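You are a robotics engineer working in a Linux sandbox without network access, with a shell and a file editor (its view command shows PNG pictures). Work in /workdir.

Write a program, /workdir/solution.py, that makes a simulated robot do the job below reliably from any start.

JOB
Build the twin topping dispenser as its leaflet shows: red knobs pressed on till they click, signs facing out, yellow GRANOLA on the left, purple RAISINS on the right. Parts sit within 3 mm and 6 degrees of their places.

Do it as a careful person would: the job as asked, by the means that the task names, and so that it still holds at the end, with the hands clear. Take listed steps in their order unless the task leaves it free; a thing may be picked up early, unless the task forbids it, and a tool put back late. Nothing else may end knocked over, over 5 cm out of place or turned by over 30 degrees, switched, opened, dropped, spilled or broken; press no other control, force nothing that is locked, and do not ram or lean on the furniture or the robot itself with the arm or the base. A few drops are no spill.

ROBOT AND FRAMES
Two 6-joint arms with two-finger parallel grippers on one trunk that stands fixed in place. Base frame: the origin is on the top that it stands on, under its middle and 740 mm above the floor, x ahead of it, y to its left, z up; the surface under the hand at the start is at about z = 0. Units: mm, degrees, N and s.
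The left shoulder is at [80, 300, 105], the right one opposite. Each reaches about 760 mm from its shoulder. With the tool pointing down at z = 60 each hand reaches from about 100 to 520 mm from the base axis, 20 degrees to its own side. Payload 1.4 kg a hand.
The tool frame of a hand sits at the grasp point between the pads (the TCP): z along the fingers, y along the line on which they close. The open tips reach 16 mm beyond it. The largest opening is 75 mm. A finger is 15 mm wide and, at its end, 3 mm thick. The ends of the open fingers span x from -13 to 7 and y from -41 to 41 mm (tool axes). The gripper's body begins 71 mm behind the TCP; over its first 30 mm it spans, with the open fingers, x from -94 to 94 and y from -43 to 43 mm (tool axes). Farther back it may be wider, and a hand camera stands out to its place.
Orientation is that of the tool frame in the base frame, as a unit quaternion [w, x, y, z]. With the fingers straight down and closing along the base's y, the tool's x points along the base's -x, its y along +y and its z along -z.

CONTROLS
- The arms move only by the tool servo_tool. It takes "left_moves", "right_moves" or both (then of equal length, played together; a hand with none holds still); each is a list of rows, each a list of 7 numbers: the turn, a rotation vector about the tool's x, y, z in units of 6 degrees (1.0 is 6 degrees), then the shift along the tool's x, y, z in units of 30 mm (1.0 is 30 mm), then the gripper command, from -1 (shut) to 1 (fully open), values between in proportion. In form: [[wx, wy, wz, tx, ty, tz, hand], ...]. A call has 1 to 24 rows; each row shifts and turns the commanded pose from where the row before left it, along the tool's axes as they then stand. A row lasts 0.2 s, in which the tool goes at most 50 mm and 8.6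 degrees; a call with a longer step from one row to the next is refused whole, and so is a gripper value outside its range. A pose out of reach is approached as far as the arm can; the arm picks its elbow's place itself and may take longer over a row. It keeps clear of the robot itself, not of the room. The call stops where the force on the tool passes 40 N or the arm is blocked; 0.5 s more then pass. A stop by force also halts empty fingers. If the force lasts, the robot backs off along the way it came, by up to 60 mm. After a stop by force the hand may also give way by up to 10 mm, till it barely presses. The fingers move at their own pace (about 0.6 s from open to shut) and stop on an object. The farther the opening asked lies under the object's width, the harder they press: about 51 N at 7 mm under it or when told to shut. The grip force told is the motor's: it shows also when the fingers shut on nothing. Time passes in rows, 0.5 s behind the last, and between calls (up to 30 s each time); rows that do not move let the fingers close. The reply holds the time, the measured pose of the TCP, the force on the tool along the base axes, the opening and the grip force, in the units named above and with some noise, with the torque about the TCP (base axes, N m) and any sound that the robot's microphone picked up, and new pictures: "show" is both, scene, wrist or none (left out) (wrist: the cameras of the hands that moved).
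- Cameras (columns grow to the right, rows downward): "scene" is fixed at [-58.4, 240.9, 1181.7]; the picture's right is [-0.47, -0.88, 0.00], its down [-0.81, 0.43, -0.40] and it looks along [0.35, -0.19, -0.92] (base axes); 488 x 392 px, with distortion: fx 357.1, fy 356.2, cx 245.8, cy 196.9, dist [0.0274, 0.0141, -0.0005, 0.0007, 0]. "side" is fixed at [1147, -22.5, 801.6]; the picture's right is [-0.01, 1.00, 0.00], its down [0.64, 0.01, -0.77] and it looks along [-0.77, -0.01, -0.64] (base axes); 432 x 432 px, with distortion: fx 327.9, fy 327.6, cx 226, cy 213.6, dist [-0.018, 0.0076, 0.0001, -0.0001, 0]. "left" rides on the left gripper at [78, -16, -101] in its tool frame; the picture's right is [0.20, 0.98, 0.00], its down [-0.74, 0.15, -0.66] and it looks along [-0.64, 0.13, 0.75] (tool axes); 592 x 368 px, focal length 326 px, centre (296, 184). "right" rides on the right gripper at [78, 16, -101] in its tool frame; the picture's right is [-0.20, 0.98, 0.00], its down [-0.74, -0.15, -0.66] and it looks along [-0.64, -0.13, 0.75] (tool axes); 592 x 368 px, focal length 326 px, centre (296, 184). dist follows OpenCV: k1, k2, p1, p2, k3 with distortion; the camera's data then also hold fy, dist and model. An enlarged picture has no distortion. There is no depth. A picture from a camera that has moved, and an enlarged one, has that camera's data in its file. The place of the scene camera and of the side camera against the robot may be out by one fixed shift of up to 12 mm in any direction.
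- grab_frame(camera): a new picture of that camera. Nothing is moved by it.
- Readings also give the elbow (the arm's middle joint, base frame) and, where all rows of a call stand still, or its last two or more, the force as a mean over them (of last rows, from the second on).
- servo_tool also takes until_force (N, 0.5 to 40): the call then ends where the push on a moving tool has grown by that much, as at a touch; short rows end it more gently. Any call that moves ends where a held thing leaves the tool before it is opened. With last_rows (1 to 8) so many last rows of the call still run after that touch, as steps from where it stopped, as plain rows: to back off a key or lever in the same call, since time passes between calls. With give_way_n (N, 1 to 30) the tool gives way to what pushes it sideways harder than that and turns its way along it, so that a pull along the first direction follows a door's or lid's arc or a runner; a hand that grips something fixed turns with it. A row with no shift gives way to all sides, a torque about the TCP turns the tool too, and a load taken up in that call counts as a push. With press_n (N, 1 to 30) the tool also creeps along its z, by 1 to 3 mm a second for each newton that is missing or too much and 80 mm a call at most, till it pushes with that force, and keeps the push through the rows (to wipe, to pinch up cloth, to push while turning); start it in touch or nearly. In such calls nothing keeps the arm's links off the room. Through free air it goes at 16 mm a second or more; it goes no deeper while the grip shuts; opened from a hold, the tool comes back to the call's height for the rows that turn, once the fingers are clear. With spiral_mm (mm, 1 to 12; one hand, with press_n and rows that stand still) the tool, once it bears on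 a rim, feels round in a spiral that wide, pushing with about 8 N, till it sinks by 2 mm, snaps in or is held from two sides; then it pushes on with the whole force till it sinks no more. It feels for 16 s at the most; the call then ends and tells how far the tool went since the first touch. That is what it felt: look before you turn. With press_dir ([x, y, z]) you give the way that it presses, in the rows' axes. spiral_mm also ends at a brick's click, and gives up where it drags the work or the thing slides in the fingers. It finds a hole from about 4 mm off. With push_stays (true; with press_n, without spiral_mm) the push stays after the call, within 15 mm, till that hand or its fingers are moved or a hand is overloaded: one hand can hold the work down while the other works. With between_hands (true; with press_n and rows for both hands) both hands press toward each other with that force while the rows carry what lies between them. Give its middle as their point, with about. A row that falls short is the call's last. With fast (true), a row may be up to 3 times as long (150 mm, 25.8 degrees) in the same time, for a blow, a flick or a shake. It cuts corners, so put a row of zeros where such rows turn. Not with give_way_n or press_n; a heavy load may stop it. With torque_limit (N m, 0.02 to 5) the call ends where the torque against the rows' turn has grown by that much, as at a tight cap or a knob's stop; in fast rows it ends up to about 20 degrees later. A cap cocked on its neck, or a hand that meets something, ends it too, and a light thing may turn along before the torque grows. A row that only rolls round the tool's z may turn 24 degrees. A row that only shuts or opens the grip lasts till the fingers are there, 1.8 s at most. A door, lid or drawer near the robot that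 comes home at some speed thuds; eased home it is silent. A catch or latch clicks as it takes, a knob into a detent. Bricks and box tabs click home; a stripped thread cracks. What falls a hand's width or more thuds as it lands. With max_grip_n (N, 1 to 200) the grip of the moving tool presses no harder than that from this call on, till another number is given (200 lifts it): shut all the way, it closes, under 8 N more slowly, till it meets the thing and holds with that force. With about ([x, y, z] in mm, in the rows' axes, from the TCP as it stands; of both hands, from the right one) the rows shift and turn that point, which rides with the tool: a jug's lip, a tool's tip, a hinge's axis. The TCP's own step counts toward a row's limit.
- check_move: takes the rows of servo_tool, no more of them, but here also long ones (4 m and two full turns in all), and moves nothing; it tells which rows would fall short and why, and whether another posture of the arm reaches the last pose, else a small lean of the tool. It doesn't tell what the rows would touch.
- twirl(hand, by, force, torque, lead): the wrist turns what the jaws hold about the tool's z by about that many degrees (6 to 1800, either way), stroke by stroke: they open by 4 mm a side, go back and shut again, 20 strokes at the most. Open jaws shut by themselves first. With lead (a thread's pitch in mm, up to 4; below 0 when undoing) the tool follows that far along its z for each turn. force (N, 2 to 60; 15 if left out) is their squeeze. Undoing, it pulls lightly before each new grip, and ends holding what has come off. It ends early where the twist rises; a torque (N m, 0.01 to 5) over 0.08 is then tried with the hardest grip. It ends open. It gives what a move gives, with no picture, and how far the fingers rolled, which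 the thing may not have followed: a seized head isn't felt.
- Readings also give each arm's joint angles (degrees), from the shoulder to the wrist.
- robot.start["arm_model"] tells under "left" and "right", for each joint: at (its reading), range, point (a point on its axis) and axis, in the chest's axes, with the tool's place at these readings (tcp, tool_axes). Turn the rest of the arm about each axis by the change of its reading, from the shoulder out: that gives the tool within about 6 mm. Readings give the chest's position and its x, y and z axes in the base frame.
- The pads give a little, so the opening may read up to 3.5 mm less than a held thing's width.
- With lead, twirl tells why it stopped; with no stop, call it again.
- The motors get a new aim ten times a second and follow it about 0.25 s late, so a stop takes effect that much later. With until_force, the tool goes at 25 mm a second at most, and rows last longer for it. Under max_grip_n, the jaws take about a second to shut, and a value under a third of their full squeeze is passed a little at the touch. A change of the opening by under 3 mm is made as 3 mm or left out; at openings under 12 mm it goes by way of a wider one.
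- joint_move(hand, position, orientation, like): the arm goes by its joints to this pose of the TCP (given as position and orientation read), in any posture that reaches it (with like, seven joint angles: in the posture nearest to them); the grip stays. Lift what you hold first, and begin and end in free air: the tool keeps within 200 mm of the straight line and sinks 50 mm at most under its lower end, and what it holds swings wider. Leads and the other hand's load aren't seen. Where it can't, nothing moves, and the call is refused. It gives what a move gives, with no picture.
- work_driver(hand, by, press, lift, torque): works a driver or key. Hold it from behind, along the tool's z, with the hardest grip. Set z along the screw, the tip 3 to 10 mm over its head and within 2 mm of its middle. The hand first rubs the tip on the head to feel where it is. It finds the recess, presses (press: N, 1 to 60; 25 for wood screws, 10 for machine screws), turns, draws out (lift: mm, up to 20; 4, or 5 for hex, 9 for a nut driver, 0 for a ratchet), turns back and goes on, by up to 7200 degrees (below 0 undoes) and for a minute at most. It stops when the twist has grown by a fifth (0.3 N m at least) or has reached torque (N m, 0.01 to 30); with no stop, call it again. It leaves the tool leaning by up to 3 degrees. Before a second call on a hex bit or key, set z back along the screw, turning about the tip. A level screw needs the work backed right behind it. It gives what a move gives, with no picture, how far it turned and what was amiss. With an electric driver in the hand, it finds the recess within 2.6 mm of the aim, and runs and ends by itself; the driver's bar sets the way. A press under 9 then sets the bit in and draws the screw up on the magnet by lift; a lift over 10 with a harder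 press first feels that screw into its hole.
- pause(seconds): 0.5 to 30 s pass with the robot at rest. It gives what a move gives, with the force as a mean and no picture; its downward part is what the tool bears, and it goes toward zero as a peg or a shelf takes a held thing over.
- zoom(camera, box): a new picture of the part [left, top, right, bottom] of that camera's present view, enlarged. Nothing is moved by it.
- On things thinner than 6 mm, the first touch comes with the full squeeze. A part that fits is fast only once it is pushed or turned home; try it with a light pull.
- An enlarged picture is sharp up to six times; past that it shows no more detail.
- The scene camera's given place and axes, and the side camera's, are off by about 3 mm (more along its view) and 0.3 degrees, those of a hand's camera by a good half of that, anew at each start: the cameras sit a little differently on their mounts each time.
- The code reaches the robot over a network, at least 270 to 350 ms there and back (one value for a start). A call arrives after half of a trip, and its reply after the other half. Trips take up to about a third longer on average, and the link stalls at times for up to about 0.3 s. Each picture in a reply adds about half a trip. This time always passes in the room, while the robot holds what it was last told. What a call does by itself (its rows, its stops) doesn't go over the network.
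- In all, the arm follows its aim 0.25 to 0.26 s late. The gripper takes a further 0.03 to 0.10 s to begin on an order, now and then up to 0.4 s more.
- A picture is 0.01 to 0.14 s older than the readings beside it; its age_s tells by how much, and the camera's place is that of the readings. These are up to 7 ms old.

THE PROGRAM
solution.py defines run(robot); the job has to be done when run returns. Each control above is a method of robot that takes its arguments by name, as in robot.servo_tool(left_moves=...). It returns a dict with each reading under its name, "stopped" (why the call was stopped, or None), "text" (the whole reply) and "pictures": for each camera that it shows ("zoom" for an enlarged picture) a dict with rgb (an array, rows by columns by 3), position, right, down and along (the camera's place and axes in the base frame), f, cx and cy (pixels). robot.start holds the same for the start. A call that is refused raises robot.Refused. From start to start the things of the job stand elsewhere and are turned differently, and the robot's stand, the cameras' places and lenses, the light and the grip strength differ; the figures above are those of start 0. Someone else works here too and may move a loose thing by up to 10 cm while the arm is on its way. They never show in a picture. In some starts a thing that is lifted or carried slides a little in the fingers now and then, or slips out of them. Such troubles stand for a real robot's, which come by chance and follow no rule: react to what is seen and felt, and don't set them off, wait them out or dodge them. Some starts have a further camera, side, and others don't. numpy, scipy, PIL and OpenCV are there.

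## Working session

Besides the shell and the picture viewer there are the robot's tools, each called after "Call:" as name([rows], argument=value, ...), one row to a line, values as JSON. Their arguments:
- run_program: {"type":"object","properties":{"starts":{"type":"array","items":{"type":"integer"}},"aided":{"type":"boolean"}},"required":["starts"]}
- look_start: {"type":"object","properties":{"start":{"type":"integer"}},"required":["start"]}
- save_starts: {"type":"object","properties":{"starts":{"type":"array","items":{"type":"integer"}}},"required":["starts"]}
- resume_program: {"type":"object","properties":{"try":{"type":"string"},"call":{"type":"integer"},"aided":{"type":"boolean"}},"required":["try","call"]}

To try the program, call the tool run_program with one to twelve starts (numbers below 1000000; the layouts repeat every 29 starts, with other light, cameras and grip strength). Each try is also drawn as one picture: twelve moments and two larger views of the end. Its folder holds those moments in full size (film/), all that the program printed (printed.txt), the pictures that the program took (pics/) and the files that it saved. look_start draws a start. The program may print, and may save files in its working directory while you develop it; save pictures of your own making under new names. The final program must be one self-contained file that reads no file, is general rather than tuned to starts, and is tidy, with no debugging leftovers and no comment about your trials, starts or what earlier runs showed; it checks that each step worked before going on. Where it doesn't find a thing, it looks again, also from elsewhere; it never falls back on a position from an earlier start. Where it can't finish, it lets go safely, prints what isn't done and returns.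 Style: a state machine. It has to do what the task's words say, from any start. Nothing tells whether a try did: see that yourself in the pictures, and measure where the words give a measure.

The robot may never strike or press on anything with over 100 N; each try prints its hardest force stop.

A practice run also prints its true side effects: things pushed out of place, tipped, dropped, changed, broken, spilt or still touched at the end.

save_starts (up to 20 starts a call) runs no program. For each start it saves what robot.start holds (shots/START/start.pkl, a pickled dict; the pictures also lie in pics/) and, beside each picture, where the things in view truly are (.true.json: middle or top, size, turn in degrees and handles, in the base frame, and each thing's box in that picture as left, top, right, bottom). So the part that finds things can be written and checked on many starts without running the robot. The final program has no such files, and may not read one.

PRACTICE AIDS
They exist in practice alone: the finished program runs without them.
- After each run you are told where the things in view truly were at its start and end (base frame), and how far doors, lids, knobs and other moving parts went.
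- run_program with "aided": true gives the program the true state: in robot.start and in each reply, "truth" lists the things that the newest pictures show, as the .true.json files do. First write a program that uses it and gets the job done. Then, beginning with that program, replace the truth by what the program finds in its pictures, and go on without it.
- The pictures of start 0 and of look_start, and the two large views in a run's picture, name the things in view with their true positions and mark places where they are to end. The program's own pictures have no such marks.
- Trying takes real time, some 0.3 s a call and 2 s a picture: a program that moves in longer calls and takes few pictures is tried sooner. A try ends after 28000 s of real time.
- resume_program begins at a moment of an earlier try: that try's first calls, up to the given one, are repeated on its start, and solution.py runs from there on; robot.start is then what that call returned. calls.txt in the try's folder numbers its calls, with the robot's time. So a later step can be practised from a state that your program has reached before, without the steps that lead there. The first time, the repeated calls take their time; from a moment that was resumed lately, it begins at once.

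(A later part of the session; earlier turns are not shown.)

```bash
cd /workdir; wc -l src/*.py
```

```text
   124 src/a_base.py
   168 src/b_shape.py
   134 src/c_models.py
   336 src/d_vision.py
   222 src/e_arm.py
   217 src/f_rig.py
   138 src/g_kinds.py
   456 src/h_plan.py
   252 src/i_sight.py
   592 src/j_job.py
  2639 total
```

```bash
cd /workdir; cat src/j_job.py | head -420
```

```text
# ---------------------------------------------------------------- the job

ASIDE = np.array([135.0, 12, 35, 10, 0, 0])
HOME = np.array([60.0, -15, 68, 55, 0, 0])
CRAMPED, PATIENCE, MISHAPS = 14.0, 160, 16
LETTERED = 9.0
PROBES = ((0, 0), (0, 0), (1.1, 0.6), (-1.1, -0.6), (-1.1, 1.1), (1.1, -1.1), (2, 0), (-2, 0), (0, 2), (0, -2))


def outward(arm, q):
    return q * (SIDE[arm.name], 1, 1, 1, 1, 1)


class Job:
    """The state machine: each state does one step, checks it and gives the state that comes next."""

    def __init__(self, robot):
        self.rig = Rig(robot)
        self.bench = Bench(self.rig)
        self.sight = Sight(self.bench)
        self.arms = list(self.rig.arms.values())
        self.state, self.move, self.station, self.hold = self.wake, None, None, None
        self.calibrated, self.stage, self.probes, self.most, self.idle, self.mishaps, self.fumbles = False, 0, 0, 0, 0, 0, 0
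        self.blind_spots, self.reviews, self.snaps = [], 0, np.inf

    def step(self):
        placed = sum(t.station is not None for t in self.bench.things) if self.state == self.choose else 0
        if placed > self.most:
            self.most, self.idle, self.mishaps = placed, 0, 0
        self.idle += 1
        if self.idle > PATIENCE or self.mishaps > MISHAPS:
            self.state = self.give_up
        try:
            self.state = self.state()
        except Exception as setback:
            self.note(setback)
            self.state = self.recover

    def note(self, setback):
        print(f"{self.state.__name__}: {setback}")
        self.trouble, self.mishaps, self.fumbles = setback, self.mishaps + 1, self.fumbles + 1

    @property
    def carrier(self):
        return next((arm for arm in self.arms if arm.load is not None), None)

    # -------- ways of moving

    def other(self, arm):
        return self.rig.arms[OTHER[arm.name]]

    def make_way(self, arm, postures):
        """Send the other arm home if it stands where this one has to go."""
        other = self.other(arm)
        balls = arm.balls(np.array(postures), WIDEST).reshape(-1, 4)
        for retreat in (HOME, ASIDE):
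            if ball_gaps(balls, other.balls(other.q, other.gap)).min() < 55:
                self.travel(other, outward(other, retreat))

    def set_opening(self, arm, opening):
        """Have the fingers go to an opening with the next move, leaving a tight spot first."""
        before, arm.opening = arm.opening, float(opening)
        if opening > before and self.bench.room(arm, arm.goal[None])[0] < 8:
            arm.opening = before
            self.travel(arm, lifted(arm.goal, VIA_POSTURES[1], 1))
        arm.opening = float(opening)

    def route(self, arm, goal):
        try:
            return self.bench.route(arm, goal)
        except Setback:
            other = self.other(arm)
            self.rig.move({other: self.bench.route(other, outward(other, HOME))})
            return self.bench.route(arm, goal)

    def travel(self, arm, goal):
        self.rig.move({arm: self.route(arm, goal)})

    def posture(self, arm, tool):
        q = arm.solve(tool)
        if leeway(q) < 0:
            raise Setback(f"the {arm.name} arm doesn't reach")
        return q

    def arrive(self, arm, tool, check):
        """Travel to a pose, stopping a hand's width short of it to check that nothing has moved."""
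        path = np.vstack([arm.goal, paced(arm, [arm.goal, *self.route(arm, self.posture(arm, tool))], 10)])
        left = np.linalg.norm(arm.frames(path)[:, 6, :3, 3] - tool[:3, 3], axis=1)
        stop = max(np.flatnonzero(left > 70), default=0)
        if stop:
            self.rig.move({arm: path[1:stop + 1]})
            self.rig.settle(arm, 3, 1)
        before = {t: t.pose for t in self.bench.things if t is not arm.load}
        check()
        if any(apart(pose, t.pose)[0] > 8 or apart(pose, t.pose)[1] > 10 for t, pose in before.items()):
            return False
        self.rig.move({arm: path[stop + 1:]}, 18)
        return True

    def watch(self, arm, postures, points):
        """Let the other arm look at the points from across this arm's own line of sight."""
        other = self.other(arm)
        own_line = unit((arm.frames(postures[-1])[6] @ arm.camera.local)[:3, 3] - points.mean(0))
        q = self.bench.vantage(other, points, 220, 720,
                               lambda lines: -2 * (lines @ own_line) ** 2 - 1.5 * np.abs(lines[:, 2] - 0.35), postures)[1]
        if norm(q - other.goal) > 0.1:
            self.travel(other, q)
        self.make_way(arm, postures)

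    def face(self, points, near, far, liking):
        """Bring the camera of whichever free arm does it best before the points. Gives that arm."""
        options = [(*self.bench.vantage(arm, points, near, far, liking), arm) for arm in self.arms if arm.load is None]
        cost, q, arm = min(options, key=lambda option: option[0])
        if np.isfinite(cost):
            self.set_opening(arm, WIDEST)
            self.travel(arm, q)
        return arm

    # -------- finding the parts

    def wake(self):
        self.rig.move({arm: [lifted(arm.q, VIA_POSTURES[0], 1), outward(arm, HOME), outward(arm, ASIDE)] for arm in self.arms})
        return self.survey

    def survey(self):
        """With the arms out of the way, find the things that are new or no longer where they were."""
        for arm in self.arms:
            goal = outward(arm, ASIDE if arm.load is None else HOME)
            if norm(arm.goal - goal) > 1:
                self.travel(arm, goal)
        points = table_points(40)
        view = self.rig.panorama("scene", np.vstack([points, points[points[:, 0] > 500] + 260 * Z]), 0.8)
        if self.bench.things:
            fit = self.sight.fit([view])
            fit.undo()
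            for thing in [t for t in self.bench.things if t.parent is None and fit.seen[t] > 12 and fit.support[t] < 0.3]:
                self.sight.forget(thing)
        self.sight.find(view)
        if self.sight.missing() and self.calibrated:
            self.sight.find(view, tumbled=True)
        self.sight.fit([view]).accept()
        self.bench.chart.update(view, self.bench.things)
        hidden = points[~view.shows(points + 15 * Z) & (ball_gaps(np.c_[points, np.full(len(points), 25)], FURNITURE) > 0)]
        near = hidden[np.argsort(np.linalg.norm(hidden - (250, 0, 0), axis=1))]
        self.blind_spots = [t.middle * (1, 1, 0) for t in self.bench.lost] + list(near[:len(near) // 2]) + list(table_points(230))
        if self.carrier and not self.carrier.load.carried:
            self.carrier.load = None
        if not self.calibrated:
            return self.calibrate
        if self.carrier:
            return self.carry if self.carrier.load in self.bench.things and self.fumbles < 3 else self.lay_aside
        return self.choose

    def search(self):
        """Look for what is missing from close by: where it was, where the scene camera is blind, and then all over."""
        if not self.blind_spots:
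            raise Setback(f"no {' and no '.join(self.sight.missing())} is to be seen")
        spot = self.blind_spots.pop(0)
        arm = self.face(spot + 45 * COMPASS + 15 * Z, 260, 480, lambda lines: 2 * lines[:, 2])
        view = self.rig.view(arm.name)
        for tumbled in (False, True):
            self.sight.find(view, tumbled)
        self.sight.fit([view]).accept()
        spots = np.reshape(self.blind_spots, (-1, 3))
        seen = [k for k in unhidden(view, spots + 15 * Z, self.sight.hiders()) if norm(spots[k] - spot) < 130]
        self.blind_spots = list(np.delete(spots, seen, 0))
        return self.choose

    def read_signs(self):
        """Tell the lettered face of each sign from the plain one."""
        sign = next(t for t in self.bench.things if t.unread)
        face = apply(sign.pose, np.array([(x, y, z) for x in (-18, 0, 18) for y in (-3, 3) for z in (16, 30)], float))
        arm = self.face(face, 130, 330, lambda lines: 4 * np.minimum(np.abs(lines @ sign.pose[:3, 1]), 0.75))
        self.sight.look(sign, arm)
        side, contrast = self.sight.lettering(self.sight.views[0], sign)
        print("lettering", sign.kind.name, side, contrast)
        if contrast is not None:
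            sign.unread = False
            if (contrast > LETTERED) == (side > 0):
                sign.pose = sign.pose @ HALF_TURN
        return self.choose

    def calibrate(self):
        """Each arm learns where its hand truly is by looking at the things from postures that differ widely."""
        votes = {thing: np.zeros(len(thing.kind.looks)) for thing in self.bench.things if len(thing.kind.looks) > 1}
        for arm in self.arms:
            near = sorted(self.bench.things, key=lambda t: norm(t.middle - arm.shoulder[:3, 3] - 250 * X))[:8]
            point, done = np.mean([t.middle for t in near], axis=0), []
            postures, eyes = self.bench.viewpoints(arm, point, 300, 600)
            postures = postures[(eyes[:, 2] > 230) & (np.abs(postures[:, 0]) < 100)][:400]
            postures = postures[(self.bench.room(arm, postures) > 35) & (arm.balls(postures, WIDEST)[:, :-LINK_COUNT, 2].min(1) > 150)]
            for _ in range(8):
                spread = [np.linalg.norm(postures - q, axis=1) for q in done] or [-np.linalg.norm(postures - lifted(postures, VIA_POSTURES[0], 1) * (1, 1, 1, 1, 0, 0), axis=1)]
                best = np.argmax(np.min(spread, axis=0))
                self.travel(arm, postures[best])
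                view = self.rig.view(arm.name)
                fit = self.sight.fit([view])
                if sum(fit.support[t] * fit.seen[t] for t in fit.things) > 0.3 * sum(fit.seen.values()) + 20:
                    fit.accept()
                    done.append(postures[best])
                    self.sight.find(view)
                    for thing in votes:
                        votes[thing] += self.sight.audit(view, thing) if fit.seen[thing] > 15 else 0
                else:
                    fit.undo()
                postures = np.delete(postures, best, 0)
                if len(done) == 4:
                    break
            self.travel(arm, outward(arm, HOME))
        for thing, vote in votes.items():
            print(thing.kind.name, vote.round())
            if vote.max() > 1.1 * vote[0] + 5:
                thing.pose = thing.pose @ thing.kind.looks[vote.argmax()]
                self.sight.unsettle(thing)
        self.calibrated = True
        return self.choose

    # -------- bringing a part

    def open_seats(self):
        """The kinds and stations of the first step that isn't done."""
        for step in STEPS:
            seats = [(name, k) for k, name in enumerate(step) if not any(t.station == k for t in self.bench.all(name))]
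            if seats:
                return seats
        return []

    def choose(self):
        self.bench.busy, self.fumbles = np.zeros((0, 3)), 0
        for pan in self.bench.all("pan") if self.bench.all("stand") else []:
            if pan.station is not None and not self.sits(pan):
                return self.plan_shove(pan)
        seats = self.open_seats()
        if not seats and "stand" not in self.sight.missing():
            return self.review
        if {"stand", *(name for name, _ in seats)} & {*self.sight.missing()}:
            return self.search
        if seats[0][0] in SIGNS and any(t.unread for t in self.bench.things):
            return self.read_signs
        moves = {(thing, station): plan_move(self.bench, thing, station)
                 for name, station in seats for thing in self.bench.all(name) if thing.station is None}

        def total(pair):
            later = [m.cost for (t, s), m in moves.items() if t is not pair[0] and s != pair[1]]
            return min(moves[pair].cost, 999) + 0.99 * min(later + [99]) - 0.5 * pair[0].relays * (len(moves) > 1)

        thing, self.station = min(moves, key=total)
        self.move = moves[thing, self.station]
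        return self.begin(lambda: plan_move(self.bench, thing, self.station), self.approach, self.choose)

    def begin(self, plan, onward, again):
        """Go on with the planned move, or first with one that makes room for it."""
        thing = self.move.thing
        if self.move.cost > CRAMPED:
            clearing = plan_clearing(self.bench, plan, self.move.cost, thing, self.station)
            if clearing:
                self.move, self.station, onward = clearing, None, self.approach
        if not np.isfinite(self.move.cost):
            raise Setback(f"no hand can bring the {thing.kind.name} to its place")
        move = self.move
        taking = [moved(move.thing.pose, offset) @ move.hold for offset in LIFT[0, [0, -1]]]
        return onward if self.allowed(self.way_tools(move.hold)) and (onward != self.approach or self.allowed(taking)) else again

    def way_tools(self, hold):
        return [self.place(offset) @ hold for offset in self.move.way]

    def allowed(self, tools):
        """Ask the robot about poses of the hand; what it refuses is shunned from now on."""
        arm = self.move.arm
        postures = arm.solve(np.array(tools))
        if self.rig.allows(arm, postures):
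            return True
        self.bench.taboo.append((arm, postures[-1]))
        if len(self.bench.taboo) > 60:
            raise Setback("the robot's own body is in the way")
        return False

    def approach(self):
        arm, thing = self.move.arm, self.move.thing
        tool = thing.pose @ self.move.hold
        self.make_way(arm, [self.posture(arm, tool)])
        self.set_opening(arm, spare(self.move.width))
        if not self.arrive(arm, moved(tool, STAND_OFF * backward(tool)), lambda: self.sight.look(thing, arm)):
            return self.choose
        self.rig.settle(arm, 2, 1)
        self.sight.look(thing, arm)
        way, angle = apart(tool, thing.pose @ self.move.hold)
        return self.grasp if way < 10 and angle < 10 else self.choose

    def grasp(self):
        arm, thing, hold = self.move.arm, self.move.thing, self.move.hold
        tool = thing.pose @ hold
        self.rig.line(arm, moved(tool, 16 * backward(tool)))
        self.rig.line(arm, tool)
        if arm.lag() > 6:
            raise Setback("the fingers met something")
        self.rig.settle(arm, 1.0, 2)
        self.rig.grip(arm, 0)
        miss = twist(shift(-PAD) @ inv(arm.hand.pose) @ thing.pose @ hold @ shift(PAD)) * (0, 1, 0, 1, 0, 1)
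        if abs(arm.gap + 1.5 - self.move.width) > 4:
            raise Setback(f"the fingers shut to {arm.gap} mm")
        arm.load, lift = thing, LIFT[0, 0] if thing.parent is None else self.bench.stand.pose[:3, :3] @ thing.kind.ways[0, -3]
        thing.ride_on(arm.hand, arm.hand.pose @ shift(PAD) @ untwist(miss) @ shift(-PAD) @ inv(hold))
        self.sight.unsettle(thing)
        self.rig.line(arm, moved(tool, lift))
        return self.carry

    def check_load(self, afar=False):
        arm = self.carrier
        if abs(arm.gap + 1.5 - self.move.width) > 7:
            raise Lost(arm.load)
        self.sight.look(arm.load, arm, afar)

    def place(self, offset):
        """Where the carried part is to be at an offset of its way."""
        site = self.move.target
        if site.station is None:
            return moved(site.pose @ self.move.twin, offset)
        return moved(self.bench.seat(site.thing.kind, site.station) @ self.move.twin, self.bench.stand.pose[:3, :3] @ offset)

    def tool_at(self, offset):
        return self.place(offset) @ inv(self.move.thing.local)

    def carry(self):
        arm, thing = self.carrier, self.carrier.load
        self.check_load()
        move = plan_move(self.bench, thing, self.station, arm, self.move.width, self.move.cost + 3)
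        if not np.isfinite(move.cost):
            return self.lay_aside
        self.move = move
        if not self.allowed(self.way_tools(inv(thing.local))):
            return self.carry
        self.stage, self.probes, self.snaps = 0, 0, self.rig.snaps
        postures, seated = [self.posture(arm, self.tool_at(offset)) for offset in self.move.way[:-2]], self.move.target.station is not None
        if seated:
            self.watch(arm, postures, apply(self.place(self.move.way[-3]), thing.shape.skin))
        else:
            self.make_way(arm, postures)
        way, angle = apart(thing.pose, self.place(self.move.way[-3]))
        if seated and way < 15 and angle < 15:
            self.stage = len(self.move.way) - 3
        elif not self.arrive(arm, self.tool_at(self.move.way[0]), self.check_load):
            return self.carry
        return self.line_up if seated else self.set_down

    def let_go(self, parent, pose):
        arm, thing, out = self.move.arm, self.move.thing, self.move.target.out
        self.rig.grip(arm, spare(self.move.width, True))
        arm.load, thing.station, self.snaps = None, self.move.target.station, np.inf
        thing.ride_on(parent, pose)
        self.sight.unsettle(thing)
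        tool = arm.frames(arm.goal)[6]
        self.rig.line(arm, moved(tool, STAND_OFF * backward(tool, out)))

    def set_down(self):
        arm, thing = self.move.arm, self.move.thing
        self.rig.settle(arm, 1.5, 2)
        self.check_load()
        self.rig.line(arm, self.tool_at(np.zeros(3)))
        self.rig.settle(arm, 1.0, 1)
        pose = self.place(np.zeros(3))
        thing.relays, thing.tumbled = thing.relays + 1, thing.tumbled and pose[2, 2] < 0.9
        self.let_go(None, moved(pose, (thing.pose - pose)[:3, 3] * (1, 1, 0)))
        self.sight.look(thing, arm)
        return self.choose

    def lay_aside(self):
        """Put down a part that can't be put in as it is held, and find it anew."""
        arm, thing = self.carrier, self.carrier.load
        tool = plan_drop(self.bench, arm)
        self.travel(arm, self.posture(arm, moved(tool, STAND_OFF * Z)))
        self.rig.line(arm, tool)
        self.rig.grip(arm, spare(arm.gap))
        arm.load = None
        thing.ride_on(None, thing.pose)
        self.sight.forget(thing)
        self.rig.line(arm, moved(tool, STAND_OFF * backward(tool)))
        return self.survey

    # -------- putting it in

    def miss(self, offset):
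        """How far the leading end of the carried part is off an offset of its way, as a share of its play."""
        thing = self.move.thing
        place = thing.kind.twin(self.place(offset), thing.pose)
        error = apply(thing.pose, thing.kind.lead) - apply(place, thing.kind.lead)
        error = np.abs(error @ self.bench.stand.pose[:3, :3]).max(0)
        return max((error / thing.kind.play).max(), apart(thing.pose, place)[1] / 3)

    def shortfall(self, offset):
        return (self.move.thing.pose - self.place(offset))[:3, 3] @ self.move.target.out

    def line_up(self):
        """Go to the next point of the way and correct by sight, most closely at the last one before the seat."""
        arm, thing, way = self.move.arm, self.move.thing, self.move.way
        last, offset = self.stage == len(way) - 3, way[self.stage]
        if last:
            offset = offset + self.aside()
        for within in (0.55, 0.65, 0.75, 0.85, 1.0, 1.5) if last else (3, 3, 3, 4):
            self.rig.line(arm, self.tool_at(offset))
            self.rig.settle(arm, within * min(thing.kind.play), 2)
            self.check_load(afar=True)
            if self.miss(offset) < within:
                self.stage += not last
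                return self.insert if last else self.line_up
        raise Setback(f"the {thing.kind.name} doesn't come into line")

    def aside(self):
        """After a miss, the part is tried a little off the line that the pictures give."""
        u, v = PROBES[self.probes]
        return u * X + v * (Z if self.move.thing.kind.name == "knob" else Y)

    def insert(self):
        arm, way = self.move.arm, self.move.way
        for offset in (way[-2] + self.aside(), way[-1]):
            self.rig.line(arm, self.tool_at(offset), 6)
            self.rig.settle(arm, 1.2, 1)
            if self.shortfall(offset) > 1.8:
```

```bash
cd /workdir; sed -n 420,600p src/j_job.py
```

```text
            if self.shortfall(offset) > 1.8:
                self.check_load(afar=True)
            if self.shortfall(offset) > 2.8:
                return self.withdraw
        self.rig.settle(arm, 1.2, 2)
        return self.brace if self.move.thing.kind.name == "knob" else self.release

    def brace(self):
        """Hold the stand down with the free hand, if that gets there."""
        arm, other = self.move.arm, self.other(self.move.arm)
        lead = arm.bend(arm.goal, self.move.thing.middle) @ self.bench.stand.pose[:3, :3] @ THRUST
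        busy = arm.balls(arm.goal + np.outer((0, 18, 36), lead), arm.gap).reshape(-1, 4)
        self.set_opening(other, 0)
        plan, self.hold = plan_brace(self.bench, other, self.station, busy), None
        if plan and self.rig.allows(other, other.solve(plan[0][None])):
            tool, tip, force = plan
            self.rig.move({other: self.bench.route(other, self.posture(other, moved(tool, STAND_OFF * Z)))})
            self.rig.settle(other, 2, 1)
            self.sight.look(self.bench.stand, other)
            self.rig.line(other, moved(tool, -2 * Z))
            self.hold = Push(other, tip)
            for share in (0.3, 0.7, 1):
                self.rig.bear(self.hold, -share * force * Z)
        return self.press

    def press(self):
        """Push the knob harder and harder till it snaps. The push slants down, which keeps the housing in its seat."""
        arm, knob = self.move.arm, self.move.thing
        push, start = Push(arm, apply(knob.pose, 6 * Z)), self.shortfall(np.zeros(3))
        thrust = self.bench.stand.pose[:3, :3] @ (THRUST * (1, 1, 1 if self.hold else 1.5))
        for force in np.arange(6, 34.5, 2.8):
            if not self.rig.bear(push, force * unit(thrust)) or self.rig.snaps > self.snaps or norm(arm.force) > 34 \
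                    or self.shortfall(np.zeros(3)) < start - 16:
                break
        self.rig.relax(push)
        if self.hold:
            self.rig.relax(self.hold)
            self.rig.line(self.hold.arm, moved(self.hold.arm.frames(self.hold.rest)[6], STAND_OFF * Z))
        self.sight.unsettle(self.bench.stand)
        if self.rig.snaps == self.snaps:
            print("press: the knob hasn't snapped")
            self.check_load(afar=True)
            return self.withdraw
        return self.leave_knob

    def leave_knob(self):
        """A knob that has snapped is never taken again, for its wheel would come with it."""
        self.sight.look(self.move.thing, self.move.arm, afar=True)
        self.rig.line(self.move.arm, self.tool_at(np.zeros(3)))
        self.let_go(self.bench.stand, self.move.thing.pose)
        return self.choose

    def withdraw(self):
        """Take the part out again, to try it a little aside."""
        self.rig.line(self.move.arm, self.tool_at(self.move.way[-3]))
        self.probes += 1
        if self.probes == len(PROBES):
            raise Setback(f"the {self.move.thing.kind.name} doesn't go in")
        return self.line_up

    def release(self):
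        self.let_go(self.bench.stand, self.place(np.minimum(self.move.way[-1], 0)))
        return self.inspect

    def sits(self, thing):
        seat = self.bench.seat(thing.kind, thing.station)
        way, angle = apart(thing.kind.twin(thing.pose, seat), seat)
        return way < 2.6 and angle < 4.5

    def inspect(self):
        arm, thing = self.move.arm, self.move.thing
        for _ in range(2):
            self.sight.look(thing, arm, afar=True)
            if self.sits(thing):
                break
        return self.judge(thing)

    def judge(self, thing):
        """A part that doesn't sit is taken up again, but a pan that lies in its rails is pushed home."""
        seat = self.bench.seat(thing.kind, thing.station)
        error = twist(inv(seat) @ thing.kind.twin(thing.pose, seat))
        print(f"{thing.kind.name} {self.station}: {error.round(1)}")
        if not self.sits(thing):
            if thing.kind.name != "pan" or np.abs(error[[0, 1, 2, 3, 5]]).max() > 2.5:
                thing.station = None
        return self.choose

    def shortness(self, pan):
        return -(inv(self.bench.seat(pan.kind, pan.station)) @ pan.pose)[1, 3]

    def plan_shove(self, pan):
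        self.move, self.station = plan_push(self.bench, pan, self.shortness(pan)), pan.station
        return self.begin(lambda: plan_push(self.bench, pan, self.shortness(pan)), self.shove, self.choose)

    def shove(self):
        arm, pan, way = self.move.arm, self.move.thing, self.move.way
        tools = self.way_tools(self.move.hold)
        self.make_way(arm, [self.posture(arm, tools[1])])
        self.set_opening(arm, NARROWEST)
        if not self.arrive(arm, tools[0], lambda: self.sight.look(pan, arm)):
            return self.choose
        self.rig.settle(arm, 1.5, 2)
        self.sight.look(pan, arm)
        for offset in (way[1], way[-1] + 3 * Y):
            self.rig.line(arm, self.place(offset) @ self.move.hold, 6)
            self.rig.settle(arm, 1.5, 3)
        pan.pose = self.place(np.zeros(3))
        self.sight.unsettle(pan)
        for offset in (way[1], way[0]):
            self.rig.line(arm, self.place(offset) @ self.move.hold)
        return self.inspect

    # -------- setbacks and the end

    def back_off(self, arm):
        """Stop pressing on whatever holds the arm back, and go some way back along its trail."""
        if arm.load is None and arm.gap < arm.opening + 3:
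            arm.opening = max(arm.opening, float(spare(self.move.width if self.move else WIDEST)))
        trail = np.array([*arm.trail, arm.q])
        places = arm.reading_at(trail)[:, :3, 3]
        nearest = np.argmin(np.linalg.norm(places[:-1] - places[-1], axis=1)) if arm.trail else 0
        back = trail[nearest::-1]
        way = np.cumsum(np.linalg.norm(np.diff(places[nearest::-1], axis=0, prepend=places[-1:]), axis=1))
        enough = (way > 15) & (self.bench.room(arm, back) > 6) | (way > 70)
        arm.goal, arm.trim = arm.q, np.zeros(6)
        self.rig.grip(arm, arm.opening)
        self.rig.move({arm: back[:np.argmax(enough) + 1 if enough.any() else None]}, CREEP, slack=25)

    def recover(self):
        arm = self.move.arm if self.move else None
        if self.carrier and self.carrier.load.kind.name == "knob" and self.rig.snaps > self.snaps:
            self.let_go(self.bench.stand, self.place(np.zeros(3)))
        elif isinstance(self.trouble, Lost):
            self.sight.forget(self.trouble.thing)
        for each in self.arms:
            if each.jolted or each is arm and self.bench.room(each, each.q[None])[0] < 6:
                each.jolted = False
                self.back_off(each)
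        return self.survey

    def review(self):
        """Look over the parts that could have been nudged since they were put in."""
        self.reviews += 1
        for station in range(2):
            parts = [t for t in self.bench.things if t.station == station and t.kind.name in ("pan", "cover", *SIGNS)]
            front = -self.bench.stand.pose[:3, 1]
            arm = self.face(np.vstack([apply(t.pose, t.shape.skin[:12]) for t in parts]), 330, 650,
                            lambda lines: 2 * lines @ unit(front + 0.5 * Z))
            for thing in parts:
                self.sight.look(thing, arm, afar=True)
                if not self.sits(thing) and self.reviews < 3:
                    self.move, self.station = None, station
                    return self.judge(thing)
        return self.finish

    def give_up(self):
        seats = self.open_seats()
        print(f"not done: {', '.join(name for name, _ in seats)} and the steps that follow" if seats else "not checked to the end")
        for step in [self.lay_aside] * bool(self.carrier) + [self.finish]:
            try:
                step()
            except Exception as setback:
                self.note(setback)

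    def finish(self):
        for arm in self.arms:
            self.travel(arm, outward(arm, HOME))


def run(robot):
    job = Job(robot)
    while job.state:
        job.step()
```

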